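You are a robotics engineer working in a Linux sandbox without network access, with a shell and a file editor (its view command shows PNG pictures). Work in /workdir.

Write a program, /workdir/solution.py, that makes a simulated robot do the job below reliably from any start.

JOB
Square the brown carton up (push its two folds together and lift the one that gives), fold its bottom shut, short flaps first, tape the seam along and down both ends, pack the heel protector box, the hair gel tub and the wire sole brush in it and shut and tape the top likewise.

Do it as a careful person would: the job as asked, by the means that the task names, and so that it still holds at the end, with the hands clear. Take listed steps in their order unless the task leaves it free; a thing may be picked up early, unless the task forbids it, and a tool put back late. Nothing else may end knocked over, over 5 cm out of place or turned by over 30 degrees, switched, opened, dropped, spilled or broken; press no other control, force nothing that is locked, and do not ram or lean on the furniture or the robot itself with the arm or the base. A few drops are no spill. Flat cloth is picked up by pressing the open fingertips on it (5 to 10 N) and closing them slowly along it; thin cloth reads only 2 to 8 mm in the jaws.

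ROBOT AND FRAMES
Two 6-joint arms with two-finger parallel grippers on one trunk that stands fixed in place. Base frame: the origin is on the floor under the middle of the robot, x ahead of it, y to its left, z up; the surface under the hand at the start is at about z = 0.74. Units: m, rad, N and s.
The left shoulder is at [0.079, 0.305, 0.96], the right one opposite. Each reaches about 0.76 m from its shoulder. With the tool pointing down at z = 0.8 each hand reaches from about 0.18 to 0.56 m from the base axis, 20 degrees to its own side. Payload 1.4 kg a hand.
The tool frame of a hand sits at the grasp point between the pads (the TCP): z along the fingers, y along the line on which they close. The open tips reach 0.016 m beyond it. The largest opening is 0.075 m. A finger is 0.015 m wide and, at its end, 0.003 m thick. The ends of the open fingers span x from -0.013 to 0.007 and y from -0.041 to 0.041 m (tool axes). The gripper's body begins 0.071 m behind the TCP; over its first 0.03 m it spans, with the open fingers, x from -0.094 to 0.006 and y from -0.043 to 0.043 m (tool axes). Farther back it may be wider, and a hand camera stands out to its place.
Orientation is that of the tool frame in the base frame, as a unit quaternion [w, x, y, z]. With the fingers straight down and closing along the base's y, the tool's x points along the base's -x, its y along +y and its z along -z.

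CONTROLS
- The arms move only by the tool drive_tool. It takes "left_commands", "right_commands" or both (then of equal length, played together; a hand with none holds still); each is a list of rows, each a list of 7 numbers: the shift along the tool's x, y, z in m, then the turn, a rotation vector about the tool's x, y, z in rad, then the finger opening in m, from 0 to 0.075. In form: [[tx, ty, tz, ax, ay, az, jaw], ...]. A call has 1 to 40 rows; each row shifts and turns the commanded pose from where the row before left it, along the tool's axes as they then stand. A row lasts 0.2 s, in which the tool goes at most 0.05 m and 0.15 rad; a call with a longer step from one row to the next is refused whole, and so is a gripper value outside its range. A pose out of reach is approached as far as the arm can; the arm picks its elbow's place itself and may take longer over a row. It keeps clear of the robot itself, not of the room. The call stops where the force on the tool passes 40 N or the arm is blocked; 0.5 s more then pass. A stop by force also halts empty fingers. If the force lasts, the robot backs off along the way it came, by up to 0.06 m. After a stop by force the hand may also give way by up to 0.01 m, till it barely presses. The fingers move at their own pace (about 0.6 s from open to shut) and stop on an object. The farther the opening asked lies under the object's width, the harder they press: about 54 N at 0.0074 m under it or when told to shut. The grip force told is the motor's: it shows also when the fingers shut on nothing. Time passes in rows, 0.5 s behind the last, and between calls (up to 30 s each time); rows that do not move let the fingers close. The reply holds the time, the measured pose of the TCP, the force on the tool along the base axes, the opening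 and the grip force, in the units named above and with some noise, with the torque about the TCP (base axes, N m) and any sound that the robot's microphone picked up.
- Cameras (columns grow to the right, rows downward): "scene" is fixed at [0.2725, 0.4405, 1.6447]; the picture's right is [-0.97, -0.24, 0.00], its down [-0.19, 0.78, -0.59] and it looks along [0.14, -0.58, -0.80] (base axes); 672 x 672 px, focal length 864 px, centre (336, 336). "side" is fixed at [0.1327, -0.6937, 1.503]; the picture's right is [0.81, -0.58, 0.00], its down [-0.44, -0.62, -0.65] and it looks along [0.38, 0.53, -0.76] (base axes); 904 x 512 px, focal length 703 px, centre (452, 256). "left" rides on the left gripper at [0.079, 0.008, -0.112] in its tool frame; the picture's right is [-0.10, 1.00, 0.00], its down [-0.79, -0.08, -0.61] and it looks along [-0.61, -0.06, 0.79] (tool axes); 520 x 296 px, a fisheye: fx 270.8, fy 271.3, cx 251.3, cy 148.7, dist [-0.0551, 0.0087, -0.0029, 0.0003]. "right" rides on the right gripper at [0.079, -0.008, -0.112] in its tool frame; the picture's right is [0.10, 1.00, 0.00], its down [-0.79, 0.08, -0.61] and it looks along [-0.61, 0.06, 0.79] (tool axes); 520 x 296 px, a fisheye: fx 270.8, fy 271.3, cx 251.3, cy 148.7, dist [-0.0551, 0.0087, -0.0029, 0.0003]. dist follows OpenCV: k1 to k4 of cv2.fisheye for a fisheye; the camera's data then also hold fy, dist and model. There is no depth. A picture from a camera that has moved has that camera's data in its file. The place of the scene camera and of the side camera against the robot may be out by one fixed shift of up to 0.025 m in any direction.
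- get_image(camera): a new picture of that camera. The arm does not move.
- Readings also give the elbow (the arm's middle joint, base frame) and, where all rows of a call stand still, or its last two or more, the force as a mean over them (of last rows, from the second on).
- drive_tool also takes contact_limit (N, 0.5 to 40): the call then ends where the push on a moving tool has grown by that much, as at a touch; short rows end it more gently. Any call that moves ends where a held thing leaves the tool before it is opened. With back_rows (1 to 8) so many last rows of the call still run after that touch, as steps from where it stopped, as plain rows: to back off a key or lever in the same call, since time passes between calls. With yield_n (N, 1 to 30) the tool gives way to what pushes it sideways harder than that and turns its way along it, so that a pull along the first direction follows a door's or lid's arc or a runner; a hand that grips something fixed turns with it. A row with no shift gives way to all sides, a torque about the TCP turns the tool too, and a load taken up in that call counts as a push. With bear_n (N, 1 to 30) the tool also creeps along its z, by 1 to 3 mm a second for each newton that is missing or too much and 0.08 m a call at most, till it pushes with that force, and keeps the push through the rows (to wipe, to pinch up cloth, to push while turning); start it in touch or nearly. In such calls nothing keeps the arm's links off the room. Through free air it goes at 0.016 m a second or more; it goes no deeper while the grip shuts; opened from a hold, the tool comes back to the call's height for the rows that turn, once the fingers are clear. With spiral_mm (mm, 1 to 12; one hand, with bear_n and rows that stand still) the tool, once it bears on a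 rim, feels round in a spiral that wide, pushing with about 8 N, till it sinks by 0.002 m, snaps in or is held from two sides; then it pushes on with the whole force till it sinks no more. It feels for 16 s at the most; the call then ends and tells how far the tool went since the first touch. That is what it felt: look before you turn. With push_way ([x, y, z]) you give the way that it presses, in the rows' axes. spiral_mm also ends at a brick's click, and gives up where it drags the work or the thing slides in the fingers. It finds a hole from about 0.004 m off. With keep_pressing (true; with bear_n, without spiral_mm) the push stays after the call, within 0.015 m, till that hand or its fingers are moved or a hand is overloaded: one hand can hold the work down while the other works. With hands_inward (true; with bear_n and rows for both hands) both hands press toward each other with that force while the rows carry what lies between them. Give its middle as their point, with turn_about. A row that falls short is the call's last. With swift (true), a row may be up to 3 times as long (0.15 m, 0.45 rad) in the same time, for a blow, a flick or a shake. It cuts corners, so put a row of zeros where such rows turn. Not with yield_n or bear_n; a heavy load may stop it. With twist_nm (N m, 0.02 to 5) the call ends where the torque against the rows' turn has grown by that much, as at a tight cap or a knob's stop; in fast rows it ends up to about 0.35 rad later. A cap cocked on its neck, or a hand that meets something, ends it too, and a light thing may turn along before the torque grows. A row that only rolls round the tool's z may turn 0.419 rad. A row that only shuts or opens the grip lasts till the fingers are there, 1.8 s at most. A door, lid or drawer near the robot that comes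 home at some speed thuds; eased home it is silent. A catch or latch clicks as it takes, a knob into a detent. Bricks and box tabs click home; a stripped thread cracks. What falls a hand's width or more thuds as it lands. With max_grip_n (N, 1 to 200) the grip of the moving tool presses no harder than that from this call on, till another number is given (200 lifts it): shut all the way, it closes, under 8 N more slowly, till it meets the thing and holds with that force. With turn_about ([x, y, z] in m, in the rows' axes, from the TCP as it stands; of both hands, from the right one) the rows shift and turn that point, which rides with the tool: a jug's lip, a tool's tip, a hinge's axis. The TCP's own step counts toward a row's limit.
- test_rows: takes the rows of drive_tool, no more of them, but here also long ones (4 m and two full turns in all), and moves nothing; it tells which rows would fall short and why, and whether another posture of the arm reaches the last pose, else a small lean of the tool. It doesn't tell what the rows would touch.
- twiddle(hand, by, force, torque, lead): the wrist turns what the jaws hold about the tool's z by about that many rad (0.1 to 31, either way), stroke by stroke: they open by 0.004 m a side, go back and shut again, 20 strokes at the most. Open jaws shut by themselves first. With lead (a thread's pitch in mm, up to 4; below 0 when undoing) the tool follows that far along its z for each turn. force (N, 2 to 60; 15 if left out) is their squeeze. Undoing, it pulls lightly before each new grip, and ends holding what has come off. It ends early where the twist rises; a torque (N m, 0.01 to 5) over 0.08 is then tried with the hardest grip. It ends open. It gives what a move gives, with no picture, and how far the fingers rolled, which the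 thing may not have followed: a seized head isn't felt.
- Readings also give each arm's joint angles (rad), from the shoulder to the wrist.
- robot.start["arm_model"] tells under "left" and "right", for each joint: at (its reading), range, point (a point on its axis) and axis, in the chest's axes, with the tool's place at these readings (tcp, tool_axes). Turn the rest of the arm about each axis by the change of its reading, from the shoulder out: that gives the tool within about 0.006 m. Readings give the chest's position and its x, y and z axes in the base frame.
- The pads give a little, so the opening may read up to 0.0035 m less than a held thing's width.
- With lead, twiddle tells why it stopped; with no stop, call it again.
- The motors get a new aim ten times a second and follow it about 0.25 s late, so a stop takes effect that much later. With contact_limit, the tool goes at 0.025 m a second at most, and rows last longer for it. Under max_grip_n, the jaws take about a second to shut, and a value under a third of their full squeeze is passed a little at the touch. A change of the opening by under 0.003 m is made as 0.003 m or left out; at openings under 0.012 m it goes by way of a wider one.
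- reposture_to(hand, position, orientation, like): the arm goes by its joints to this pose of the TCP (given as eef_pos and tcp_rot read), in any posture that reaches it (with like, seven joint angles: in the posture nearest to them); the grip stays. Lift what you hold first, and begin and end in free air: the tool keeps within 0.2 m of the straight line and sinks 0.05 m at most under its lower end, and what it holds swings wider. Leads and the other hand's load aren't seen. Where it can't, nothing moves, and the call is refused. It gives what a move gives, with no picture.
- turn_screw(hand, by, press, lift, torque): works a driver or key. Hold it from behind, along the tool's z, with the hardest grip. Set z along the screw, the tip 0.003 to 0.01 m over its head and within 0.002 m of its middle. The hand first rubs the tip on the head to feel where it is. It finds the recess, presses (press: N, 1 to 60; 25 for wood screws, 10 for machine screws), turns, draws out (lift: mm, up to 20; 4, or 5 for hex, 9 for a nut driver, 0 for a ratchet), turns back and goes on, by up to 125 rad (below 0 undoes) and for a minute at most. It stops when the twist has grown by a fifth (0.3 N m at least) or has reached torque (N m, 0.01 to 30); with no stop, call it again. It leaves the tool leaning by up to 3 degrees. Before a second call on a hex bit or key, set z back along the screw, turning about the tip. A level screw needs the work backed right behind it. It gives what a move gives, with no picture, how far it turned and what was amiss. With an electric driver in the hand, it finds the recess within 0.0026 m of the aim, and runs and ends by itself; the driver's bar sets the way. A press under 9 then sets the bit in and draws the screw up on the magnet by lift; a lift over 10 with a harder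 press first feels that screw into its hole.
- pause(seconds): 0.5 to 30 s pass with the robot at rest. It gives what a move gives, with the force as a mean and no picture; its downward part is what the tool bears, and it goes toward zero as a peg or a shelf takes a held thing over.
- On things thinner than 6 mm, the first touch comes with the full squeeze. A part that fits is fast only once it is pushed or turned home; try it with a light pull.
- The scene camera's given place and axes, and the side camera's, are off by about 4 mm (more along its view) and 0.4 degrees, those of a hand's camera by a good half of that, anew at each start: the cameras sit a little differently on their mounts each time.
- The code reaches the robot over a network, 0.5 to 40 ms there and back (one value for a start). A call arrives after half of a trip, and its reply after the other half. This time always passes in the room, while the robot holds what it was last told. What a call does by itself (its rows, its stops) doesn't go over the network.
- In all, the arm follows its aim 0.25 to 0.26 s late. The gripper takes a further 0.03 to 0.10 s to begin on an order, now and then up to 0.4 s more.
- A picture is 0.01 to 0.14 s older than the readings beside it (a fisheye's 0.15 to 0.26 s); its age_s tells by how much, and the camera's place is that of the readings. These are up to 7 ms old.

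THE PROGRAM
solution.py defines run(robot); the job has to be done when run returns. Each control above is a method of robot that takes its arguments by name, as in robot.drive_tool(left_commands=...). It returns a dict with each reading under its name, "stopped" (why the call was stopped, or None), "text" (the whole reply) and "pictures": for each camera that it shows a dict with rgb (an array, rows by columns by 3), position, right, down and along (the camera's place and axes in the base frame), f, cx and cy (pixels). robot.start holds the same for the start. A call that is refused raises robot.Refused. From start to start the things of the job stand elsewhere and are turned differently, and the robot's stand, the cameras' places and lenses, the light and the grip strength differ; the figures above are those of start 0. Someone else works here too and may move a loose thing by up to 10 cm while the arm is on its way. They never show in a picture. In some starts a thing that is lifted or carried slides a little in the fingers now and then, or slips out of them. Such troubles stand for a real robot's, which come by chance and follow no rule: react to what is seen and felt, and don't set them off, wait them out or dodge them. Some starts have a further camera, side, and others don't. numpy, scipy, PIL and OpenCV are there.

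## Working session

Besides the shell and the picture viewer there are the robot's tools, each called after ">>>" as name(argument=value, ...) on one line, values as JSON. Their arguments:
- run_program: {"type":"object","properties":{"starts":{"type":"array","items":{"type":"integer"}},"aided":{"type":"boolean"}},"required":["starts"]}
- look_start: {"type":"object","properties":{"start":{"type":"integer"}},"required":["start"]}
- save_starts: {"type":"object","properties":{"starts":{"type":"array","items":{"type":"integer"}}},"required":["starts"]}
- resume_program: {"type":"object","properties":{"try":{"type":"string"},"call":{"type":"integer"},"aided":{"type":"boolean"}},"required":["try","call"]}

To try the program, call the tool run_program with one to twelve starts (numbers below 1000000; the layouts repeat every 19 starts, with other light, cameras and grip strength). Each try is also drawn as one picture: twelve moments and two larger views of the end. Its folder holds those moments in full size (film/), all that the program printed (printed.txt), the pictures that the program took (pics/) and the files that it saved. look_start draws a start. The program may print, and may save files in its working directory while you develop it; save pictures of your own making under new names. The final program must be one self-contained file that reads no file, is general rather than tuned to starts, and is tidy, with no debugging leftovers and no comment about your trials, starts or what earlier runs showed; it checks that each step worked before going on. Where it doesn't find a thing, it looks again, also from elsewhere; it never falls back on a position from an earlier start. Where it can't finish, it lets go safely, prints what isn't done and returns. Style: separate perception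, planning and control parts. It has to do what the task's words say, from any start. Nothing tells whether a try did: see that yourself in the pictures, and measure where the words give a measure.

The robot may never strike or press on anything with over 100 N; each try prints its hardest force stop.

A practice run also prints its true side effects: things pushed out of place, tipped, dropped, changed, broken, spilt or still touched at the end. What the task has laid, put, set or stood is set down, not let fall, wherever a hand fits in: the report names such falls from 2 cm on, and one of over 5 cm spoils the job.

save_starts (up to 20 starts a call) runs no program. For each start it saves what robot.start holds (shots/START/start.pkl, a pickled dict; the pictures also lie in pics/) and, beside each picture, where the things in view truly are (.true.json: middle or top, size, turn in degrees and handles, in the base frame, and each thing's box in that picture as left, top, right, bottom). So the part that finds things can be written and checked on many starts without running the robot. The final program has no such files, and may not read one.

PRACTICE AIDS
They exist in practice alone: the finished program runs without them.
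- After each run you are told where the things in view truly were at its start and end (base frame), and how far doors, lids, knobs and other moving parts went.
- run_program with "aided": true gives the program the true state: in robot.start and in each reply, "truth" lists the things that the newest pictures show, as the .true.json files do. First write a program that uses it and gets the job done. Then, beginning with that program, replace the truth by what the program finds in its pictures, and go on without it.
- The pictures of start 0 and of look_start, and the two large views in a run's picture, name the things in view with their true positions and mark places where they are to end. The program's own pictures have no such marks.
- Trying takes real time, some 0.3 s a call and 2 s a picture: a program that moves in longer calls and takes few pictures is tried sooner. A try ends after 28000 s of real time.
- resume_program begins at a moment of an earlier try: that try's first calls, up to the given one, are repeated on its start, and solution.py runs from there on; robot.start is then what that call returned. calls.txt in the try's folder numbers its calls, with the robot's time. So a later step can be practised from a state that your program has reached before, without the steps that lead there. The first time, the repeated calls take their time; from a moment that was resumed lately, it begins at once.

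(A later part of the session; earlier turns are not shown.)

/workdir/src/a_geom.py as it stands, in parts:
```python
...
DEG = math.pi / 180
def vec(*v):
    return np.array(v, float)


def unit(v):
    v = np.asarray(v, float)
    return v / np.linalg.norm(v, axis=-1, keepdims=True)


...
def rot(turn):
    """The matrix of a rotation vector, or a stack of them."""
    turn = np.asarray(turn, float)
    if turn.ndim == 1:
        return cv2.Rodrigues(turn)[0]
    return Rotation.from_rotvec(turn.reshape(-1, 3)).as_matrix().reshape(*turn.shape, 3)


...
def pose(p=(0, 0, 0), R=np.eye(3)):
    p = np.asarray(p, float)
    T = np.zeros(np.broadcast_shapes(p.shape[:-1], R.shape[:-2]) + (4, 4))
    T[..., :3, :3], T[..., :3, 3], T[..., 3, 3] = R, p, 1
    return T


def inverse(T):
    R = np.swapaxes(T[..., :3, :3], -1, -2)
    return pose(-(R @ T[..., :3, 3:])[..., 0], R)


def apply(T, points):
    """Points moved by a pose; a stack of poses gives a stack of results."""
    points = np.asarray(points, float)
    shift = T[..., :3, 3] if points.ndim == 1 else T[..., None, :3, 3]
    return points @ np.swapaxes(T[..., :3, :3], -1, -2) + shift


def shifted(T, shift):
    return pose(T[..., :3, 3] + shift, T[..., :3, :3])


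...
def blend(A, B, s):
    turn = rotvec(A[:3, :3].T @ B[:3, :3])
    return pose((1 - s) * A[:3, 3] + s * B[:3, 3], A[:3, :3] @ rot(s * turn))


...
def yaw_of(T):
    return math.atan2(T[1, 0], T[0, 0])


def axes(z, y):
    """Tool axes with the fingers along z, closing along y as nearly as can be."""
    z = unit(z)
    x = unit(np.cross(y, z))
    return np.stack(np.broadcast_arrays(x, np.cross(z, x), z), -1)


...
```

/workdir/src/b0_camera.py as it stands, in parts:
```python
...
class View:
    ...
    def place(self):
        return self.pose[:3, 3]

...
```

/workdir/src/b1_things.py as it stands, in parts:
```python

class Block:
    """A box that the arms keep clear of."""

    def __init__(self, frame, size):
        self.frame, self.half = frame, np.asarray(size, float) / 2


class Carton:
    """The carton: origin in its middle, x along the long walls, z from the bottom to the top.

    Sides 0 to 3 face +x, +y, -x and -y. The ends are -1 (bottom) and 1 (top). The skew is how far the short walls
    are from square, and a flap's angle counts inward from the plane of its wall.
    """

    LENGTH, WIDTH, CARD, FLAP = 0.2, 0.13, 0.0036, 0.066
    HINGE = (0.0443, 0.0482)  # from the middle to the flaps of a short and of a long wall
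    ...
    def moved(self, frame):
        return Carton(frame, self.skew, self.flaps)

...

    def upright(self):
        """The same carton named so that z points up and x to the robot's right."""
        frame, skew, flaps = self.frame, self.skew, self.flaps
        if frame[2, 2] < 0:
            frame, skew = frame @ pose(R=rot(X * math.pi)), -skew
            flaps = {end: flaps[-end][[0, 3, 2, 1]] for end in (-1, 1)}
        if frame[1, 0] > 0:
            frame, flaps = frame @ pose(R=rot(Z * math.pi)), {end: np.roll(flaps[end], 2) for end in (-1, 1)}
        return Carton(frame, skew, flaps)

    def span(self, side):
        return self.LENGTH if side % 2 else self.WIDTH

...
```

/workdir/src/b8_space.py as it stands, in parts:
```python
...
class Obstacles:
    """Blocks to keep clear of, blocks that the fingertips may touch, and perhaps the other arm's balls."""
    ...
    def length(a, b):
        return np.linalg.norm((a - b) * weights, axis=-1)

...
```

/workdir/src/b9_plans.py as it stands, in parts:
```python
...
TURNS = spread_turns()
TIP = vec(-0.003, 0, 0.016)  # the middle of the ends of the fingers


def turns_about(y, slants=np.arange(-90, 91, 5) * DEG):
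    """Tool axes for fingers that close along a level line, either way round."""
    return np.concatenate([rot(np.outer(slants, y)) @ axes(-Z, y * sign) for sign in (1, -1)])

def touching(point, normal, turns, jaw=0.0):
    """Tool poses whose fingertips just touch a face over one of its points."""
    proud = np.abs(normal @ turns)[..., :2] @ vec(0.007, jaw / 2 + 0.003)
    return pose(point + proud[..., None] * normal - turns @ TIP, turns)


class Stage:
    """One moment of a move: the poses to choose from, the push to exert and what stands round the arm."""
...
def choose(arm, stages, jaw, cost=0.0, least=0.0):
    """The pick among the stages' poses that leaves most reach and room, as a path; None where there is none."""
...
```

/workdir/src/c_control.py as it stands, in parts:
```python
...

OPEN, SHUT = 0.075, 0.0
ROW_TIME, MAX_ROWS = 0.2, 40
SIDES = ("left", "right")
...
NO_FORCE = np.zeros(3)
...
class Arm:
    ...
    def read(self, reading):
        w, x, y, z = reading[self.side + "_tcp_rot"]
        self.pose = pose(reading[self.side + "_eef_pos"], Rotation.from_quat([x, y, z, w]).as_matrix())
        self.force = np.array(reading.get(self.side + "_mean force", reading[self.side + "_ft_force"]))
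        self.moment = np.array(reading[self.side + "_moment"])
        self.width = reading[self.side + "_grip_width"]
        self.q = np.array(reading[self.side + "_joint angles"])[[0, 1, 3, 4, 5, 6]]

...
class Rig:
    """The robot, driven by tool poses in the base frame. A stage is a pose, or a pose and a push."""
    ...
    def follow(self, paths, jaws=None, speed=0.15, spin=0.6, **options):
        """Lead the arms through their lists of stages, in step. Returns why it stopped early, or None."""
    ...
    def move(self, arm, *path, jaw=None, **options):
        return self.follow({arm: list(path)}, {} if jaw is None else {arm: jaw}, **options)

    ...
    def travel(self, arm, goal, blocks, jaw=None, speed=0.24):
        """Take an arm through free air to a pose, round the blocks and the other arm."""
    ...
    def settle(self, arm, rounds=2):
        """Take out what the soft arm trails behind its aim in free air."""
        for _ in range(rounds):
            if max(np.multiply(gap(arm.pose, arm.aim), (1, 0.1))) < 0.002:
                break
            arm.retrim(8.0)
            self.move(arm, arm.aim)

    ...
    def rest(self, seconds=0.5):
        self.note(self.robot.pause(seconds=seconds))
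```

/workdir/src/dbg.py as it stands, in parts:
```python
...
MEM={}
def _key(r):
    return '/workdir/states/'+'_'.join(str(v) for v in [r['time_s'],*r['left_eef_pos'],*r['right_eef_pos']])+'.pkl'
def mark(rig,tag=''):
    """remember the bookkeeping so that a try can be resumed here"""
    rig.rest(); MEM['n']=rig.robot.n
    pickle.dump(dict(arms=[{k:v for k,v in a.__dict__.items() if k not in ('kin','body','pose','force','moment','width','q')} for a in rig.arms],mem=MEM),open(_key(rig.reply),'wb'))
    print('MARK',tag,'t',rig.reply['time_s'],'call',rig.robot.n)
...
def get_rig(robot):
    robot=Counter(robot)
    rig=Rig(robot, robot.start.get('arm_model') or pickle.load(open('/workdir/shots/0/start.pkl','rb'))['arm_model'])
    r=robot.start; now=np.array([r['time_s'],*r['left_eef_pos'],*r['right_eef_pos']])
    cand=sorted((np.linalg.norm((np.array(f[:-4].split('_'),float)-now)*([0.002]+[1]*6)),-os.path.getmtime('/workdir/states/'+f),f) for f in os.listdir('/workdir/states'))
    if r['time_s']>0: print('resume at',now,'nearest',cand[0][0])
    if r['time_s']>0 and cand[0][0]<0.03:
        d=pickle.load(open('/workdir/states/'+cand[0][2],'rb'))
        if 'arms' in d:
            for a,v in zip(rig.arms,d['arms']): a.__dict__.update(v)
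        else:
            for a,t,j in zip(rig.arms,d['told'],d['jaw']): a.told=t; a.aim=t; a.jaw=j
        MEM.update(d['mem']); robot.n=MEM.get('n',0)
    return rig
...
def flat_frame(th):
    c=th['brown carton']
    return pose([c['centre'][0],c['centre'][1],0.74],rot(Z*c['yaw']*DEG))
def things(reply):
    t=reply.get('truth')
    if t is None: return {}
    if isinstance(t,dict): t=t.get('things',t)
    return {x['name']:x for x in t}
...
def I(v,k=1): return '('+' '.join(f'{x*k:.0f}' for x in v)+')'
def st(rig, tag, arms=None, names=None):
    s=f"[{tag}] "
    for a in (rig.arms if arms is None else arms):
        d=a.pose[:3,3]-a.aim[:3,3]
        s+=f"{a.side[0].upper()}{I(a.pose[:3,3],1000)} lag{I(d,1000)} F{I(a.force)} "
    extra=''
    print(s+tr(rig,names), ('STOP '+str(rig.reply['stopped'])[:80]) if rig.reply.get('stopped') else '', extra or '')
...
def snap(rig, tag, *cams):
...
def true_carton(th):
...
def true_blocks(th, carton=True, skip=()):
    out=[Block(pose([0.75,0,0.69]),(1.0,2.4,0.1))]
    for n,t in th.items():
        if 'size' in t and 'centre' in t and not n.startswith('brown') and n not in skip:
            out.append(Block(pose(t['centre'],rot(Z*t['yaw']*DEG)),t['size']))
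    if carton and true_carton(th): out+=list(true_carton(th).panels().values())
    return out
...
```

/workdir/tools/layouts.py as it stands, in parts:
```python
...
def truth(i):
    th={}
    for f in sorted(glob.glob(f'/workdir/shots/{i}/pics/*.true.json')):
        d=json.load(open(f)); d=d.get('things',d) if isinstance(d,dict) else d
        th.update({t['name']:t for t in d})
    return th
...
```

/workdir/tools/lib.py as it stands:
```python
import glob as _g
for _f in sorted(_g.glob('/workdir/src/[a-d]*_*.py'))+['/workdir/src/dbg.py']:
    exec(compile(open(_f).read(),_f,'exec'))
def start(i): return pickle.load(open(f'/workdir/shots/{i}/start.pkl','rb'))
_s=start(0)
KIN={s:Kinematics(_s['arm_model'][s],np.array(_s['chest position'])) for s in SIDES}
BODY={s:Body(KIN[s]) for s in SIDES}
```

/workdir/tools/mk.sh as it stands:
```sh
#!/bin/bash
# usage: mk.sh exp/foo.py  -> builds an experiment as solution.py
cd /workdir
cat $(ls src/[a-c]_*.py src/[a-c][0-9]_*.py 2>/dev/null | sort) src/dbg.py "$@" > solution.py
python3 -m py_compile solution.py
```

```bash
cd /workdir
python3 - <<'E'
p='/workdir/src/b1_things.py'; s=open(p).read()
s=s.replace('''

class Block:''','''

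TABLE = 0.74
RIGHT, FAR, LEFT, NEAR = range(4)


class Block:''',1)
i=s.index('    def upright(self):'); j=s.index('    def span(self')
s=s[:i]+'''    @classmethod
    def lying(cls, x, y, yaw, skew=0.0):
        """The carton on its near wall, whose middle is at x and y, with the +z end to the right of its x."""
        turn = rot(Z * yaw) @ rot(X * math.pi / 2)
        middle = vec(math.sin(skew), math.cos(skew), 0) * cls.WIDTH / 2 + Y * cls.CARD
        return cls(pose(vec(x, y, TABLE) + turn @ middle, turn), skew)

    def standing(self, x, y, yaw):
        """The same carton stood on its -z end."""
        shut = self.flaps[-1][FAR] > 45 * DEG
        return self.moved(pose((x, y, TABLE + self.HINGE[1] + (self.CARD if shut else self.FLAP)), rot(Z * yaw)))

    def flipped(self):
        """The same carton with the names of its two ends exchanged."""
        flaps = {end: self.flaps[-end][[RIGHT, NEAR, LEFT, FAR]] for end in (-1, 1)}
        return Carton(self.frame @ pose(R=rot(X * math.pi)), -self.skew, flaps)

    @property
    def foot(self):
        """Of a lying carton: x, y and yaw of the wall that it lies on."""
        return (*self.wall(NEAR)[:2, 3], yaw_of(self.frame))

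'''+s[j:]
open(p,'w').write(s)

p='/workdir/src/b9_plans.py'; s=open(p).read()
s+='''

def around(blocks, carton=None, touched=(), balls=None):
    """The blocks and the carton as obstacles; the fingertips may touch the panels named."""
    panels = carton.panels() if carton else {}
    touched = panels if touched is ALL else touched
    return Obstacles([*blocks, *(b for k, b in panels.items() if k not in touched)], balls, [panels[k] for k in touched])


def each(choices, turns):
    """Every one of the choices with every one of the turns, as two arrays of equal length."""
    choices = np.asarray(choices, float)
    return np.repeat(choices, len(turns), 0), np.tile(turns, (len(choices), 1, 1))


def balls_along(arm, path, jaw):
    return [arm.balls(T, jaw) for T, _ in path]


# =============================================================================
# Planning: squaring the carton and moving it
# =============================================================================

SQUEEZES = np.array([(2, 8), (3, 16), (5, 24), (9, 24), (14, 24), (20, 22), (28, 18), (38, 14), (50, 11), (65, 9), (80, 8),
                     (95, 7), (105, 6)]) * (DEG, 1)  # opening of the sleeve, and the push between its folds
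OVERBEND = np.array([105, 115, 125, 135, 141]) * DEG


def plan_slide(left, right, sheet, goal, blocks):
    """Paths for two fingertips that press on the flat carton and drag it to another place."""
    spots = np.array([(x, 0.007, z) for x in (-0.13, -0.065, 0, 0.065, 0.13) for z in (-0.085, 0, 0.085)])
    places = [sheet.moved(blend(sheet.frame, goal.frame, s)) for s in np.linspace(0, 1, 5)]
    paths, pivot = {}, None
    for arm, outward in ((left, Y), (right, -Y)):
        spot, turns = each(spots, TURNS[TURNS[:, 2, 2] < -0.6][::3])
        cost = 1.0 + turns[:, 2, 2] - 4 * (spot @ (sheet.frame[:3, :3] + goal.frame[:3, :3]).T) @ outward
        if pivot is not None:
            cost = np.where(np.linalg.norm(spot - pivot, axis=1) > 0.16, cost, np.inf)
        others = balls_along(left, paths[left], SHUT) if paths else [None] * 9
        moments = [(places[0], 0.035, 0), (places[0], 0, 0), *((c, 0, 8) for c in places), (goal, 0, 0), (goal, 0.035, 0)]
        paths[arm] = choose(arm, [Stage(touching(apply(c.frame, spot) + Z * h, Z, turns), around(blocks, c, ALL, balls), -Z * push)
                                  for (c, h, push), balls in zip(moments, others)], SHUT, cost, 0.004)
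        if paths[arm] is None:
            return None
        pivot = apply(inverse(sheet.frame), apply(paths[arm][1][0], TIP))
    return paths


def fold_line(sheet, opening):
    """The far fold's upper edge when the sleeve is opened so far, and the way to it from the near fold."""
    u, O = sheet.frame[:3, 0], vec(*sheet.foot[:2], TABLE)
    diagonal = u * (Carton.LENGTH + Carton.WIDTH * math.cos(opening)) + Z * Carton.WIDTH * math.sin(opening)
    return O - u * Carton.LENGTH / 2 + diagonal + Z * 2 * Carton.CARD, unit(diagonal)


def plan_squeeze(left, right, sheet, blocks):
    """Paths that push the folds together: the left fingertip stays on the table and the right one lifts its fold.

    Both begin over the table beside their fold, go down and close in. The right one goes on alone till the sleeve is
    bent so far over that it springs back to square, and then lets it come up.
    """
    u, O = sheet.frame[:3, 0], vec(*sheet.foot[:2], TABLE)
    v = np.cross(Z, u)

    def sleeve(opening):
        return Carton.lying(*sheet.foot, math.pi / 2 - opening)

    def slanted(leans, pitches):
        turns = [rot(-v * lean) @ rot(u * pitch) @ axes(-Z, u * sign) for lean in leans for pitch in pitches for sign in (1, -1)]
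        return np.array(turns), np.tile(np.repeat(np.abs(pitches), 2), len(leans))

    turns, pitch = slanted(np.array([30, 35, 40]) * DEG, np.arange(-15, 16, 5) * DEG)
    ends = np.sign(turns[:, :, 1] @ u)[:, None] * turns[:, :, 1] * 0.003
    fold = O - u * Carton.LENGTH / 2 + Z * 0.003
    at = pose(fold - ends - turns @ TIP, turns)
    stages = [Stage(shifted(at, Z * h - u * 0.018), around(blocks, sheet, ALL), -Z * push) for h, push in ((0.04, 0), (0, 2))]
    stages += [Stage(at, around(blocks, sleeve(min(a, 90 * DEG)), ALL), fold_line(sheet, a)[1] @ u * u * push - Z * 3) for a, push in SQUEEZES]
    near = choose(left, stages, SHUT, 3 * pitch, -TABLE_TOUCH)

    turns, pitch = slanted([0.0], np.arange(-30, 31, 5) * DEG)
    ends = np.sign(turns[:, :, 1] @ u)[:, None] * turns[:, :, 1] * -0.005 - turns[:, :, 2] * 0.011

    def on_fold(opening):
        lean = rot(-v * np.interp(opening, (30 * DEG, 130 * DEG), (0, 35 * DEG)))
        return pose(fold_line(sheet, opening)[0] - (ends + turns @ TIP) @ lean.T, lean @ turns)

    def bending(opening, along, across):
        wall = u * math.cos(opening) + Z * math.sin(opening)
        return Stage(on_fold(opening), around(blocks, sleeve(opening), ALL), -wall * along + np.cross(wall, v) * across)

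    at = on_fold(SQUEEZES[0, 0])
    stages = [Stage(shifted(at, Z * h + u * 0.018), around(blocks, sheet, ALL), -Z * push) for h, push in ((0.04, 0), (0, 1))]
    stages += [Stage(on_fold(a), around(blocks, sleeve(a), ALL), -fold_line(sheet, a)[1] * push) for a, push in SQUEEZES]
    stages += [bending(a, 6, 4.5) for a in OVERBEND] + [bending(a * DEG, push, 0) for a, push in ((120, 3), (100, 1), (85, 0))]
    far = choose(right, stages, SHUT, pitch, -TABLE_TOUCH)
    return None if near is None or far is None else {left: near, right: far}


def plan_carry(left, right, carton, goal, blocks):
    """Paths for two hands that clasp the carton by its end walls, lift it, turn it and set it down."""
    tipping = carton.frame[2, 2] * goal[2, 2] < 0.5 and abs(carton.frame[2, 2] - goal[2, 2]) > 0.5
    level = TABLE + 0.155 if tipping else carton.frame[2, 3] + 0.025
    lifted = [shifted(T, Z * (level - T[2, 3])) for T in (carton.frame, goal)]
    places = [carton.frame, *(blend(*lifted, s) for s in np.linspace(0, 1, 7)), shifted(goal, -Z * 0.004)]
    moments = [(places[0], 0.025, 0), (places[0], 0, 0), *((T, 0, CLASP) for T in places), (places[-1], 0, 0), (goal, 0.025, 0)]
    paths = {}
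    for arm, side in ((left, LEFT), (right, RIGHT)):
        wall = inverse(carton.frame) @ carton.wall(side)
        out = wall[:3, 1]
        turns = np.array([rot(out * roll) @ axes(-out, Z) @ rot(Y * tilt)
                          for roll in np.arange(0, 360, 10) * DEG for tilt in np.arange(-60, 61, 6) * DEG])
        grips = touching(apply(wall, Y * Carton.CARD), out, turns, CLASP_JAW)
        stages = [Stage(T @ shifted(grips, out * off), around(blocks, carton.moved(T), [(side, 0)]), -T[:3, :3] @ out * push)
                  for T, off, push in moments]
        paths[arm] = choose(arm, stages, CLASP_JAW, 0.0, 0.002)
        if paths[arm] is None:
            return None
    return paths
'''
s=s.replace('''TIP = vec(-0.003, 0, 0.016)  # the middle of the ends of the fingers
''','''TIP = vec(-0.003, 0, 0.016)  # the middle of the ends of the fingers
OPEN, SHUT = 0.075, 0.0
CLASP, CLASP_JAW = 12.0, 0.05  # the push and the opening with which two hands hold the carton between them
TABLE_TOUCH = 0.006  # so deep do the balls of a fingertip that is on the table reach into it
ALL = object()
''')
open(p,'w').write(s)
p='/workdir/src/c_control.py'; s=open(p).read()
s=s.replace("OPEN, SHUT = 0.075, 0.0\n","")
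open(p,'w').write(s)
E
cat >> src/dbg.py <<'E'

def named_like(c,R):
    z180=lambda c: Carton(c.frame@pose(R=rot(Z*math.pi)),c.skew,{e:np.roll(c.flaps[e],2) for e in (-1,1)})
    return max((c,c.flipped(),z180(c),z180(c.flipped())),key=lambda k:np.trace(k.frame[:3,:3].T@R))
def true_sheet(th):
    F=flat_frame(th); return Carton.lying(F[0,3],F[1,3],yaw_of(F),88*DEG)
def cs(c): return f"c{I(c.frame[:3,3],1000)} yaw{yaw_of(c.frame)/DEG:.0f} z{I(c.frame[:3,2],100)} sk{c.skew/DEG:.0f} +{I(c.flaps[1]/DEG)} -{I(c.flaps[-1]/DEG)}"
E
cat > tmp/t.py <<'E'
exec(open('/workdir/tools/layouts.py').read().split("if __name__")[0])
import time
class Rb: start=start(15)
rig=Rig(Rb); L,R=rig.arms
for i in range(19):
    th=truth(i)
    if 'brown carton' not in th: continue
    sh=true_sheet(th); B=true_blocks(th,False); t=time.time()
    L.note=R.note=None
    p=plan_squeeze(L,R,sh,B); s=f'{i} {I(sh.foot[:2],100)} {sh.foot[2]/DEG:.0f} {p is not None} {L.note} {R.note}'
    g=Carton.lying(0.42,-0.2,sh.foot[2]+np.clip(-105*DEG-sh.foot[2],-1,1),88*DEG)
    p=plan_slide(L,R,sh,g,B); print(s,'| slide',p is not None,L.note,R.note,round(time.time()-t,1))
E
python3 tmp/t.py
```

```text
0 (43 -27) -58 True (0.46, -0.0001, -0.0001) (0.31, 0.0013, 0.0016) | slide True (0.31, 0.0157, 0.0164) (0.41, 0.0148, 0.0164) 0.8
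2 (50 -6) -72 True (0.93, -0.0001, -0.0001) (0.51, 0.0011, 0.0016) | slide True (0.37, 0.0155, 0.0165) (0.58, 0.0148, 0.0164) 0.7
3 (33 -11) -89 True (0.89, -0.0001, -0.0001) (0.32, 0.0008, 0.0016) | slide True (0.67, 0.0148, 0.0165) (0.44, 0.0148, 0.0164) 0.8
4 (37 -26) 12 False None None | slide True (0.47, 0.0148, 0.0165) (1.11, 0.0155, 0.0164) 0.7
5 (32 -20) -102 True (0.84, -0.0001, -0.0001) (0.21, -0.0048, -0.0048) | slide True (0.67, 0.0148, 0.0165) (0.71, 0.0148, 0.0164) 0.9
6 (40 -23) -60 True (0.54, -0.0001, -0.0001) (0.35, 0.001, 0.0013) | slide True (0.31, 0.0157, 0.0165) (0.41, 0.0148, 0.0164) 0.7
7 (35 -21) -65 True (0.59, -0.0001, -0.0001) (0.32, 0.0007, 0.0016) | slide True (0.37, 0.0155, 0.0165) (0.6, 0.0148, 0.0164) 0.7
8 (48 -10) -110 True (0.38, -0.0002, -0.0002) (0.07, 0.0016, 0.0016) | slide True (0.67, 0.0148, 0.0165) (0.41, 0.0148, 0.0164) 0.8
9 (45 -18) -119 False None (0.28, 0.0016, 0.0016) | slide True (0.59, 0.0148, 0.0165) (0.41, 0.0148, 0.0164) 0.8
10 (51 -26) -95 False None (0.34, 0.0008, 0.0016) | slide True (0.4, 0.0161, 0.0164) (0.41, 0.0148, 0.0164) 0.7
11 (45 -20) -82 True (0.84, -0.0001, -0.0001) (0.28, 0.0008, 0.0016) | slide True (0.43, 0.0148, 0.0165) (0.73, 0.0148, 0.0164) 0.7
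12 (48 -25) -103 True (0.36, -0.0015, -0.0009) (0.43, 0.001, 0.0016) | slide True (0.38, 0.0155, 0.0165) (0.77, 0.0148, 0.0164) 0.6
13 (48 -15) -74 True (1.03, -0.0001, -0.0001) (0.42, 0.0008, 0.0016) | slide True (0.62, 0.0148, 0.0165) (0.53, 0.0148, 0.0164) 0.7
14 (37 -9) -74 True (0.89, -0.0001, -0.0001) (0.32, 0.0008, 0.0016) | slide True (0.67, 0.0148, 0.0165) (0.78, 0.0148, 0.0164) 0.8
15 (44 -12) -86 True (0.86, -0.0001, -0.0001) (0.39, 0.001, 0.0016) | slide True (0.67, 0.0148, 0.0165) (0.86, 0.0148, 0.0164) 0.8
16 (49 -20) -78 False (0.66, -0.0001, -0.0001) (0.34, -0.0238, -0.0237) | slide True (0.38, 0.0147, 0.0165) (0.8, 0.0155, 0.0164) 0.7
17 (42 -14) -111 True (0.31, -0.0013, -0.0001) (0.34, 0.0016, 0.0016) | slide True (0.67, 0.0148, 0.0165) (0.96, 0.0148, 0.0164) 0.9
18 (32 -25) -86 False (0.96, -0.0001, -0.0001) (0.54, -0.0353, -0.0346) | slide True (0.67, 0.0148, 0.0165) (0.91, 0.0148, 0.0164) 0.8
```

```bash
cd /workdir; python3 - <<'E'
p='/workdir/src/b9_plans.py'; s=open(p).read()
s=s.replace('''TABLE_TOUCH = 0.006  # so deep do the balls of a fingertip that is on the table reach into it
''','')
s=s.replace('''    """The blocks and the carton as obstacles; the fingertips may touch the panels named."""''','''    """The blocks, the table and the carton as obstacles; the fingertips may touch the table and the panels named."""''')
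s=s.replace('''    return Obstacles([*blocks, *(b for k, b in panels.items() if k not in touched)], balls, [panels[k] for k in touched])''','''    return Obstacles([*blocks, *(b for k, b in panels.items() if k not in touched)], balls,
                     [TABLE_TOP, *(panels[k] for k in touched)])''')
s=s.replace("3 * pitch, -TABLE_TOUCH)","3 * pitch, room)").replace("pitch, -TABLE_TOUCH)","pitch, room)").replace("def plan_squeeze(left, right, sheet, blocks):","def plan_squeeze(left, right, sheet, blocks, room=0.0):")
open(p,'w').write(s)
p='/workdir/src/b1_things.py'; s=open(p).read()
s=s.replace('''class Carton:''','''TABLE_TOP = Block(pose((0.73, 0, TABLE - 0.05)), (1.0, 2.4, 0.1))


class Carton:''',1)
open(p,'w').write(s)
p='/workdir/src/dbg.py'; s=open(p).read()
s=s.replace("    out=[Block(pose([0.75,0,0.69]),(1.0,2.4,0.1))]\n","    out=[]\n")
s+='''
class TrueEye:
    """stands in for perception while the steps are developed"""
    def __init__(s,rig):
        s.rig=rig; s.carton=None; s.th={}
        if 'eye' in MEM: s.__dict__.update(MEM['eye'])
        else: s.th.update(things(rig.robot.start))
    def save(s): MEM['eye']={k:v for k,v in s.__dict__.items() if k!='rig'}
    def look(s,cams=('scene','side')):
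        th={}
        for c in cams:
            try: th.update(things(s.rig.robot.get_image(camera=c)))
            except s.rig.robot.Refused: pass
        old=s.carton; s.th={k:v for k,v in s.th.items() if not k.startswith('brown')}; s.th.update(th)
        c=true_carton(th)
        if c is not None:
            if old is None: old=true_sheet(th)
            s.carton=named_like(c,old.frame[:3,:3])
        s.save(); return s.carton
    def blocks(s,skip=()): return true_blocks(s.th,False,skip)
'''
open(p,'w').write(s)
E
cat > exp/s1.py <<'E'
def go(rig,eye,paths,jaw):
    for a,p in paths.items(): rig.travel(a,p[0][0],[TABLE_TOP]+eye.blocks()+list(eye.carton.panels().values()),jaw=jaw)
    for a in paths: rig.settle(a)
def cut(paths,i,j=None): return {a:p[i:j] for a,p in paths.items()}
def run(robot):
    rig=get_rig(robot); L,R=rig.arms; eye=TrueEye(rig); c=eye.look(); print(cs(c))
    for k in range(3):
        x,y,yaw=c.foot
        if math.hypot(x-0.42,y+0.2)<0.015 and abs(yaw+100*DEG)<5*DEG: break
        g=Carton.lying(0.42,-0.2,yaw+np.clip(-100*DEG-yaw,-1,1),88*DEG)
        p=plan_slide(L,R,c,g,eye.blocks()); go(rig,eye,p,SHUT)
        rig.follow(cut(p,1,3),speed=0.06); st(rig,'press'); rig.follow(cut(p,3,7),speed=0.06); st(rig,'slid'); rig.follow(cut(p,7),speed=0.08)
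        c=eye.look(); print('goal',I(g.foot[:2],1000),round(g.foot[2]/DEG),'now',I(c.foot[:2],1000),round(c.foot[2]/DEG))
    p=plan_squeeze(L,R,c,eye.blocks()); print(L.note,R.note); go(rig,eye,p,SHUT); mark(rig)
    def show(tag):
        c=eye.look(('scene',)); print(tag,f'open {90-c.skew/DEG:.0f} tilt {c.frame[2,0]/DEG:.0f} AB {np.linalg.norm(apply(L.pose,TIP)-apply(R.pose,TIP))*1000:.0f} L',I(apply(L.pose,TIP)-apply(L.aim,TIP),1000),I(L.force),'R',I(apply(R.pose,TIP)-apply(R.aim,TIP),1000),I(R.force),I(c.foot[:2],1000),round(c.foot[2]/DEG))
    for i in range(1,15): rig.follow(cut(p,i,i+1),speed=0.06); show(i)
    mark(rig)
    rig.move(R,p[R][15]); rig.move(L,(L.aim,NO_FORCE),shifted(p[L][0][0],-c.frame[:3,0]*0.06+Z*0.03),speed=0.1); show('L off')
    for s in p[R][16:]: rig.move(R,s,speed=0.06); show('o')
    rig.move(R,shifted(R.aim,Z*0.04+c.frame[:3,0]*0.02)); rig.rest(3); show('end'); mark(rig)
E
tools/mk.sh exp/s1.py
```

```text
(no output)
```

>>> run_program(starts=[4], aided=true)

```text
start 4: the program crashed; ended at 62 s after 37 calls; force stops 0; side effects: none; picture: runs/042_start4/film.png
truly, at the start (base frame, m): brown carton middle [0.368, -0.26, 0.742], turned 12.0 degrees; heel protector box middle [0.325, 0.152, 0.764], turned -167.0 degrees; brown carton inside top [0.377, -0.301, 0.808], turned 12.0 degrees; hair gel tub middle [0.402, 0.089, 0.766], turned -170.0 degrees; wire sole brush middle [0.377, 0.004, 0.761], turned -173.0 degrees; brown carton left bottom flap middle [0.35, -0.343, 0.748], turned to 0.0 degrees (shut 90.0, open 0.0); goods board middle [0.362, 0.085, 0.744], turned -170.0 degrees; brown carton left wall middle [0.334, -0.267, 0.748], turned to 2.0 degrees (shut 90.0, open 0.0); brown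 carton front bottom flap middle [0.385, -0.339, 0.742], turned to 0.0 degrees (shut 90.0, open 0.0); brown carton left top flap middle [0.318, -0.191, 0.748], turned to 0.0 degrees (shut 90.0, open 0.0); brown carton front top flap middle [0.351, -0.18, 0.742], turned to 0.0 degrees (shut 90.0, open 0.0); brown carton back bottom flap middle [0.512, -0.312, 0.75], turned to 0.0 degrees (shut 90.0, open 0.0); brown carton back wall middle [0.495, -0.233, 0.75], turned to 178.0 degrees (shut 90.0, open 0.0); brown carton back top flap middle [0.478, -0.153, 0.75], turned to 0.0 degrees (shut 90.0, open 0.0); brown carton right bottom flap middle [0.546, -0.301, 0.744], turned to -0.0 degrees (shut 90.0, open 0.0); brown carton right top flap middle [0.513, -0.15, 0.744], turned to -0.0 degrees (shut 90.0, open 0.0)
truly, at the end (base frame, m): brown carton middle [0.424, -0.199, 0.742], turned -96.0 degrees; heel protector box middle [0.325, 0.152, 0.764], turned -167.0 degrees; brown carton inside top [0.382, -0.194, 0.809], turned -96.0 degrees; hair gel tub middle [0.402, 0.089, 0.766], turned -170.0 degrees; wire sole brush middle [0.377, 0.004, 0.761], turned -173.0 degrees; brown carton right wall middle [0.407, -0.363, 0.744], turned to 2.0 degrees (shut 90.0, open 0.0); brown carton left wall middle [0.428, -0.164, 0.748], turned to 2.0 degrees (shut 90.0, open 0.0); brown carton right bottom flap middle [0.33, -0.355, 0.744], turned to -0.0 degrees (shut 90.0, open 0.0); brown carton right top flap middle [0.484, -0.371, 0.744], turned to -0.1 degrees (shut 90.0, open 0.0); brown carton back wall middle [0.411, -0.328, 0.75], turned to 178.0 degrees (shut 90.0, open 0.0); brown carton left bottom flap middle [0.351, -0.156, 0.748], turned to 0.5 degrees (shut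 90.0, open 0.0); brown carton left top flap middle [0.505, -0.172, 0.748], turned to 0.4 degrees (shut 90.0, open 0.0); brown carton back bottom flap middle [0.33, -0.319, 0.75], turned to 0.5 degrees (shut 90.0, open 0.0); red tape gun middle [0.459, -0.564, 0.769], turned -11.0 degrees; brown carton back top flap middle [0.491, -0.336, 0.75], turned to 0.6 degrees (shut 90.0, open 0.0); brown carton front bottom flap middle [0.343, -0.19, 0.742], turned to -0.0 degrees (shut 90.0, open 0.0)
truly, parts that move: brown carton left bottom flap turns from 90 (shut) to 0 (open) degrees: 0 at the start, 0 to 0.5 on the way, 0.5 at the end; brown carton left wall turns from 90 (shut) to 0 (open) degrees: 2 at the start, 2 to 2 on the way, 2 at the end; brown carton front bottom flap turns from 90 (shut) to 0 (open) degrees: 0 at the start, -0.1 to 0 on the way, -0 at the end; brown carton left top flap turns from 90 (shut) to 0 (open) degrees: 0 at the start, 0 to 0.5 on the way, 0.4 at the end; brown carton front top flap turns from 90 (shut) to 0 (open) degrees: 0 at the start, -0.1 to 0.1 on the way, 0.1 at the end; brown carton back bottom flap turns from 90 (shut) to 0 (open) degrees: 0 at the start, 0 to 0.7 on the way, 0.5 at the end; brown carton back wall turns from 90 (shut) to 0 (open) degrees: 178 at the start, 178 to 178 on the way, 178 at the end; brown carton back top flap turns from 90 (shut) to 0 (open) degrees: 0 at the start, -0.2 to 0.6 on the way, 0.6 at the end
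c(432 -246 746) yaw12 z(21 -98 0) sk88 +(-0 0 0 0) -(-0 0 0 0)
[press] L(286 -187 768) lag(-2 -1 -2) F(-2 4 7) R(565 -299 765) lag(-4 1 -3) F(-5 2 8) C[0.368 -0.26 0.742] y12 t0|W 2 ?|b 0 -0 0 1|t 0 -0 -0 0  
[slid] L(421 -98 766) lag(-15 -8 -3) F(-5 3 9) R(492 -386 764) lag(3 9 -4) F(4 1 5) C[0.407 -0.202 0.742] y-38 t0|W 2 ?|b 0 -0 0 1|t 0 0 -0 0  
goal (420 -200) -45 now (407 -201) -38
[press] L(403 -81 766) lag(-6 4 -3) F(-4 4 7) R(504 -389 766) lag(-1 2 -2) F(-2 1 8) C[0.406 -0.201 0.742] y-38 t0|W 2 2|b 0 -0 ? 1|t 0 0 -0 ?  
[slid] L(503 -121 766) lag(-7 14 -3) F(-8 8 9) R(333 -390 767) lag(19 -2 -2) F(5 -1 4) C[0.414 -0.196 0.742] y-86 t0|W 2 2|b 0 -0 0 1|t 0 0 -0 -0  
goal (420 -200) -96 now (415 -197) -87
[press] L(324 -138 768) lag(-1 1 -2) F(4 -5 7) R(508 -390 767) lag(-1 0 -2) F(4 0 10) C[0.415 -0.197 0.742] y-87 t0|W 2 2|b 0 -0 -0 ?|t 0 -0 0 1  
[slid] L(342 -127 767) lag(-3 -4 -2) F(-3 1 6) R(487 -405 768) lag(18 5 -1) F(8 1 6) C[0.423 -0.199 0.742] y-94 t0|W 2 2|b 0 -0 -0 0|t 0 -0 ? 1  
goal (420 -200) -100 now (424 -199) -96
(0.7, 0.0119, 0.0143) (0.38, 0.0185, 0.0191)
Traceback (most recent call last):
  File "solution.py", line 1008, in run
    p=plan_squeeze(L,R,c,eye.blocks()); print(L.note,R.note); go(rig,eye,p,SHUT); mark(rig)
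                                                                                  ~~~~^^^^^
  File "solution.py", line 838, in mark
    pickle.dump(dict(arms=[{k:v for k,v in a.__dict__.items() if k not in ('kin','body','pose','force','moment','width','q')} for a in rig.arms],mem=MEM),open(_key(rig.reply),'wb'))
    ~~~~~~~~~~~^^^^^^^^^^^^^^^^^^^^^^^^^^^^^^^^^^^^^^^^^^^^^^^^^^^^^^^^^^^^^^^^^^^^^^^^^^^^^^^^^^^^^^^^^^^^^^^^^^^^^^^^^^^^^^^^^^^^^^^^^^^^^^^^^^^^^^^^^^^^^^^^^^^^^^^^^^^^^^^^^^^^^^
_pickle.PicklingError: Can't pickle <class '<run_path>.Carton'>: import of module '<run_path>' failed
```

```bash
cd /workdir; python3 - <<'E'
p='/workdir/src/dbg.py'; s=open(p).read()
s=s.replace("MEM={}\n","""MEM={}
import io
class _P(pickle.Pickler):
    def persistent_id(s,o): return o.__name__ if isinstance(o,type) and globals().get(o.__name__) is o and o.__module__==__name__ else None
    def reducer_override(s,o):
        if type(o).__module__==__name__ and not isinstance(o,type) and hasattr(o,'__dict__') and not callable(o): return (object.__new__,(type(o),),o.__dict__)
        return NotImplemented
class _U(pickle.Unpickler):
    def persistent_load(s,n): return globals()[n]
def pdump(o,f):
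    with open(f,'wb') as h: _P(h).dump(o)
def pload(f):
    with open(f,'rb') as h: return _U(h).load()
""",1)
s=s.replace("pickle.dump(dict(arms=[{k:v for k,v in a.__dict__.items() if k not in ('kin','body','pose','force','moment','width','q')} for a in rig.arms],mem=MEM),open(_key(rig.reply),'wb'))","pdump(dict(arms=[{k:v for k,v in a.__dict__.items() if k not in ('kin','body','pose','force','moment','width','q')} for a in rig.arms],mem=MEM),_key(rig.reply))")
s=s.replace("d=pickle.load(open('/workdir/states/'+cand[0][2],'rb'))","d=pload('/workdir/states/'+cand[0][2])")
open(p,'w').write(s)
E
cat > tmp/t.py <<'E'
exec(open('/workdir/tools/lib.py').read())
pdump(dict(c=Carton(np.eye(4))),'/tmp/x.pkl'); print(pload('/tmp/x.pkl')['c'].skew)
E
python3 tmp/t.py; find states -size 0 -delete; sed -i 's/rig.follow(cut(p,3,7),speed=0.06)/rig.follow(cut(p,3,6),speed=0.06); rig.creep(cut(p,6,7),most=8)/; s/; st(rig,.press.)//; s/; st(rig,.slid.)//' exp/s1.py; tools/mk.sh exp/s1.py
```

```text
0.0
```

>>> run_program(starts=[0], aided=true)

```text
start 0: the program ran to its end; ended at 63 s after 69 calls; force stops 0; side effects: goods board was pushed out of place; picture: runs/043_start0/film.png
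truly, at the start (base frame, m): brown carton middle [0.43, -0.27, 0.742], turned -58.0 degrees; heel protector box middle [0.326, 0.103, 0.764], turned -165.0 degrees; brown carton inside top [0.394, -0.292, 0.808], turned -58.0 degrees; hair gel tub middle [0.406, 0.044, 0.766], turned -168.0 degrees; wire sole brush middle [0.383, -0.042, 0.761], turned -171.0 degrees; brown carton front bottom flap middle [0.361, -0.312, 0.742], turned to 0.0 degrees (shut 90.0, open 0.0); brown carton left bottom flap middle [0.346, -0.28, 0.748], turned to 0.0 degrees (shut 90.0, open 0.0); brown carton back bottom flap middle [0.429, -0.423, 0.75], turned to 0.0 degrees (shut 90.0, open 0.0); brown carton left wall middle [0.412, -0.24, 0.748], turned to 2.0 degrees (shut 90.0, open 0.0); brown carton back wall middle [0.498, -0.381, 0.75], turned to 178.0 degrees (shut 90.0, open 0.0); brown carton left top flap middle [0.478, -0.199, 0.748], turned to 0.0 degrees (shut 90.0, open 0.0); brown carton front top flap middle [0.499, -0.227, 0.742], turned to 0.0 degrees (shut 90.0, open 0.0); brown carton back top flap middle [0.567, -0.338, 0.75], turned to 0.0 degrees (shut 90.0, open 0.0); red tape gun middle [0.46, -0.673, 0.769], turned 5.0 degrees; goods board middle [0.366, 0.038, 0.744], turned -168.0 degrees; carton leaflet middle [0.785, -0.317, 0.873], turned -107.0 degrees
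truly, at the end (base frame, m): brown carton middle [0.44, -0.09, 0.742], turned -93.0 degrees; heel protector box middle [0.339, 0.202, 0.764], turned -175.0 degrees; brown carton inside top [0.398, -0.088, 0.809], turned -93.0 degrees; hair gel tub middle [0.408, 0.129, 0.766], turned -179.0 degrees; wire sole brush middle [0.373, 0.049, 0.761], turned -180.0 degrees; brown carton left wall middle [0.442, -0.055, 0.748], turned to 2.0 degrees (shut 90.0, open 0.0); brown carton left top flap middle [0.52, -0.059, 0.748], turned to 0.1 degrees (shut 90.0, open 0.0); brown carton left bottom flap middle [0.365, -0.051, 0.748], turned to 0.6 degrees (shut 90.0, open 0.0); brown carton front top flap middle [0.522, -0.095, 0.742], turned to 0.4 degrees (shut 90.0, open 0.0); brown carton front bottom flap middle [0.359, -0.086, 0.742], turned to -0.1 degrees (shut 90.0, open 0.0); goods board middle [0.368, 0.133, 0.744], turned -177.0 degrees; brown carton right wall middle [0.432, -0.255, 0.744], turned to 2.0 degrees (shut 90.0, open 0.0); brown carton right bottom flap middle [0.355, -0.251, 0.744], turned to -0.1 degrees (shut 90.0, open 0.0); brown carton back wall middle [0.434, -0.22, 0.75], turned to 178.0 degrees (shut 90.0, open 0.0); brown carton back bottom flap middle [0.353, -0.216, 0.75], turned to 0.6 degrees (shut 90.0, open 0.0); brown carton right top flap middle [0.509, -0.259, 0.744], turned to 0.4 degrees (shut 90.0, open 0.0)
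truly, parts that move: brown carton front bottom flap turns from 90 (shut) to 0 (open) degrees: 0 at the start, -1 to 0 on the way, -0.1 at the end; brown carton left bottom flap turns from 90 (shut) to 0 (open) degrees: 0 at the start, 0 to 1.4 on the way, 0.6 at the end; brown carton back bottom flap turns from 90 (shut) to 0 (open) degrees: 0 at the start, 0 to 0.7 on the way, 0.6 at the end; brown carton left wall turns from 90 (shut) to 0 (open) degrees: 2 at the start, 2 to 2.2 on the way, 2 at the end; brown carton back wall turns from 90 (shut) to 0 (open) degrees: 178 at the start, 177.8 to 178 on the way, 178 at the end; brown carton left top flap turns from 90 (shut) to 0 (open) degrees: 0 at the start, 0 to 0.4 on the way, 0.1 at the end; brown carton front top flap turns from 90 (shut) to 0 (open) degrees: 0 at the start, 0 to 0.4 on the way, 0.4 at the end; brown carton back top flap turns from 90 (shut) to 0 (open) degrees: 0 at the start, 0 to 0 on the way, 0 at the end
c(464 -325 747) yaw-58 z(-85 -52 0) sk88 +(0 0 0 0) -(0 0 0 0)
goal (420 -200) -100 now (423 -209) -99
(0.36, 0.005, 0.005) (0.36, 0.0242, 0.0263)
MARK  t 29.3 call 19
1 open 2 tilt -0 AB 374 L (-2 1 4) (-12 7 4) R (-2 0 2) (-2 1 5) (423 -209) -99
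2 open 2 tilt -0 AB 330 L (-5 -10 8) (8 2 3) R (-1 -3 2) (-1 -11 2) (422 -213) -99
3 open 2 tilt -0 AB 325 L (-5 -11 9) (-5 19 4) R (-1 1 -0) (-1 -18 0) (422 -212) -99
4 open 2 tilt 0 AB 319 L (-6 -14 11) (11 16 3) R (-2 4 -3) (-4 -24 -1) (422 -212) -99
5 open 2 tilt 2 AB 318 L (-6 -14 11) (6 19 4) R (-3 4 -3) (-4 -25 -0) (422 -211) -99
6 open 2 tilt 4 AB 318 L (-6 -13 11) (8 18 3) R (-2 3 -4) (-5 -24 -1) (422 -211) -99
7 open 2 tilt 5 AB 318 L (-5 -11 10) (-4 25 4) R (-2 1 -5) (-4 -23 2) (423 -209) -99
8 open 2 tilt 9 AB 320 L (-4 -9 9) (-8 23 5) R (-3 -4 -3) (-3 -20 1) (423 -208) -99
9 open 2 tilt 12 AB 322 L (-4 -6 8) (-9 19 5) R (-2 -11 -1) (-2 -16 2) (424 -206) -99
10 open 2 tilt 17 AB 323 L (-3 -4 7) (-5 16 6) R (-1 -23 2) (-4 -16 4) (426 -203) -99
11 open 2 tilt 21 AB 323 L (-1 2 5) (-9 14 5) R (-4 -34 9) (2 -17 7) (427 -194) -99
12 open 2 tilt 26 AB 322 L (-0 2 5) (1 7 4) R (-11 -52 24) (-6 -19 8) (427 -190) -100
13 open 2 tilt 29 AB 321 L (-0 3 5) (-0 8 3) R (-17 -72 41) (-5 -22 13) (427 -187) -100
14 open 2 tilt 32 AB 321 L (-0 4 5) (-0 6 4) R (-19 -85 57) (-8 -24 13) (427 -184) -100
MARK  t 46.8 call 48
L off open 2 tilt 15 AB 325 L (-5 34 -23) (6 3 -4) R (2 -26 7) (0 -10 5) (440 -90) -95
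o open 2 tilt 1 AB 264 L (1 21 -14) (7 -2 -2) R (-3 -3 -12) (-5 -2 0) (440 -90) -93
o open 2 tilt -0 AB 209 L (-2 5 -6) (0 -0 -1) R (0 13 -22) (-5 -2 1) (440 -90) -93
o open 2 tilt -0 AB 197 L (-2 5 -5) (-1 1 -0) R (-2 7 -22) (-2 -1 0) (440 -90) -93
o open 2 tilt -0 AB 193 L (-2 5 -5) (3 -1 -2) R (-4 2 -21) (2 1 -1) (440 -90) -93
o open 2 tilt -0 AB 235 L (-2 5 -5) (1 0 -1) R (-3 -2 -8) (4 2 -1) (440 -90) -93
o open 2 tilt -0 AB 277 L (-2 5 -5) (1 -1 -0) R (-0 0 -4) (3 1 0) (440 -90) -93
o open 2 tilt -0 AB 309 L (-2 5 -5) (-1 0 -1) R (-1 1 -2) (-1 0 -1) (440 -90) -93
end open 2 tilt -0 AB 337 L (-2 4 -5) (-0 0 -1) R (-1 2 -2) (-0 0 -1) (440 -90) -93
MARK  t 62.8 call 69
```

```bash
cd /workdir; cat > exp/s2.py <<'E'
def cut(paths,i,j=None): return {a:p[i:j] for a,p in paths.items()}
def run(robot):
    rig=get_rig(robot); L,R=rig.arms; eye=TrueEye(rig); c=eye.look(); p=plan_squeeze(L,R,c,eye.blocks())
    print(I(p[L][2][0][:3,2],100),I(p[L][2][0][:3,0],100),I(p[R][2][0][:3,2],100),I(p[R][2][0][:3,0],100))
    rig.follow(cut(p,1,3),speed=0.06); snap(rig,'a','left','right','side'); rig.follow(cut(p,3,6),speed=0.06); snap(rig,'b','left','right','side')
E
tools/mk.sh exp/s2.py
```

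```text
(no output)
```

>>> resume_program(try="043_start0", call=19, aided=true)

```text
start 0: the program ran to its end; ended at 35 s after 10 calls; force stops 0; side effects: carton is still touched; carton back is still touched; picture: runs/044_start0/film.png
truly, at the start (base frame, m): brown carton middle [0.43, -0.27, 0.742], turned -58.0 degrees; heel protector box middle [0.326, 0.103, 0.764], turned -165.0 degrees; brown carton inside top [0.394, -0.292, 0.808], turned -58.0 degrees; hair gel tub middle [0.406, 0.044, 0.766], turned -168.0 degrees; wire sole brush middle [0.383, -0.042, 0.761], turned -171.0 degrees; brown carton front bottom flap middle [0.361, -0.312, 0.742], turned to 0.0 degrees (shut 90.0, open 0.0); brown carton left bottom flap middle [0.346, -0.28, 0.748], turned to 0.0 degrees (shut 90.0, open 0.0); brown carton back bottom flap middle [0.429, -0.423, 0.75], turned to 0.0 degrees (shut 90.0, open 0.0); brown carton left wall middle [0.412, -0.24, 0.748], turned to 2.0 degrees (shut 90.0, open 0.0); brown carton back wall middle [0.498, -0.381, 0.75], turned to 178.0 degrees (shut 90.0, open 0.0); brown carton left top flap middle [0.478, -0.199, 0.748], turned to 0.0 degrees (shut 90.0, open 0.0); brown carton front top flap middle [0.499, -0.227, 0.742], turned to 0.0 degrees (shut 90.0, open 0.0); brown carton back top flap middle [0.567, -0.338, 0.75], turned to 0.0 degrees (shut 90.0, open 0.0); red tape gun middle [0.46, -0.673, 0.769], turned 5.0 degrees; goods board middle [0.366, 0.038, 0.744], turned -168.0 degrees; carton leaflet middle [0.785, -0.317, 0.873], turned -107.0 degrees
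truly, at the end (base frame, m): brown carton middle [0.423, -0.209, 0.745], turned -100.0 degrees; heel protector box middle [0.326, 0.103, 0.764], turned -165.0 degrees; brown carton inside top [0.382, -0.199, 0.812], turned -100.0 degrees; hair gel tub middle [0.406, 0.044, 0.766], turned -168.0 degrees; wire sole brush middle [0.383, -0.042, 0.761], turned -171.0 degrees; brown carton right wall middle [0.394, -0.371, 0.753], turned to 2.0 degrees (shut 90.0, open 0.0); brown carton left wall middle [0.429, -0.174, 0.75], turned to 2.0 degrees (shut 90.0, open 0.0); brown carton right bottom flap middle [0.318, -0.358, 0.753], turned to -0.1 degrees (shut 90.0, open 0.0); brown carton left bottom flap middle [0.353, -0.161, 0.75], turned to 0.0 degrees (shut 90.0, open 0.0); brown carton back wall middle [0.4, -0.337, 0.758], turned to 178.0 degrees (shut 90.0, open 0.0); brown carton left top flap middle [0.505, -0.188, 0.75], turned to 0.4 degrees (shut 90.0, open 0.0); brown carton back bottom flap middle [0.32, -0.322, 0.758], turned to 0.5 degrees (shut 90.0, open 0.0); brown carton front bottom flap middle [0.343, -0.195, 0.745], turned to 0.0 degrees (shut 90.0, open 0.0); brown carton back top flap middle [0.48, -0.351, 0.758], turned to 0.0 degrees (shut 90.0, open 0.0); brown carton front top flap middle [0.503, -0.223, 0.745], turned to 0.0 degrees (shut 90.0, open 0.0); goods board middle [0.366, 0.038, 0.744], turned -168.0 degrees
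truly, parts that move: brown carton front bottom flap turns from 90 (shut) to 0 (open) degrees: 0 at the start, 0 to 0 on the way, 0 at the end; brown carton left bottom flap turns from 90 (shut) to 0 (open) degrees: 0 at the start, 0 to 0 on the way, 0 at the end; brown carton back bottom flap turns from 90 (shut) to 0 (open) degrees: 0 at the start, 0 to 0.7 on the way, 0.5 at the end; brown carton left wall turns from 90 (shut) to 0 (open) degrees: 2 at the start, 2 to 2 on the way, 2 at the end; brown carton back wall turns from 90 (shut) to 0 (open) degrees: 178 at the start, 178 to 178 on the way, 178 at the end; brown carton left top flap turns from 90 (shut) to 0 (open) degrees: 0 at the start, 0 to 0.4 on the way, 0.4 at the end; brown carton front top flap turns from 90 (shut) to 0 (open) degrees: 0 at the start, 0 to 0 on the way, 0 at the end; brown carton back top flap turns from 90 (shut) to 0 (open) degrees: 0 at the start, 0 to 0 on the way, 0 at the end
resume at [29.3     0.442  -0.0823  0.7983  0.3765 -0.4562  0.7949] nearest 0.00024494897427829084
(-8 -49 -87) (-99 16 0) (17 -3 -98) (-97 16 -17)
```

```bash
cd /workdir; python3 - <<'E'
import cv2,glob,numpy as np
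d=sorted(glob.glob('runs/044*'))[0]
rows=[]
for t in 'ab':
    ims=[cv2.imread(glob.glob(f'{d}/s*_{t}_{c}.png')[0]) for c in ('left','right')]
    rows.append(np.hstack([cv2.resize(i[60:296,110:410],None,fx=2.4,fy=2.4,interpolation=cv2.INTER_CUBIC) for i in ims]))
cv2.imwrite('tmp/a.png',np.vstack(rows))
E
```

```text
(no output)
```

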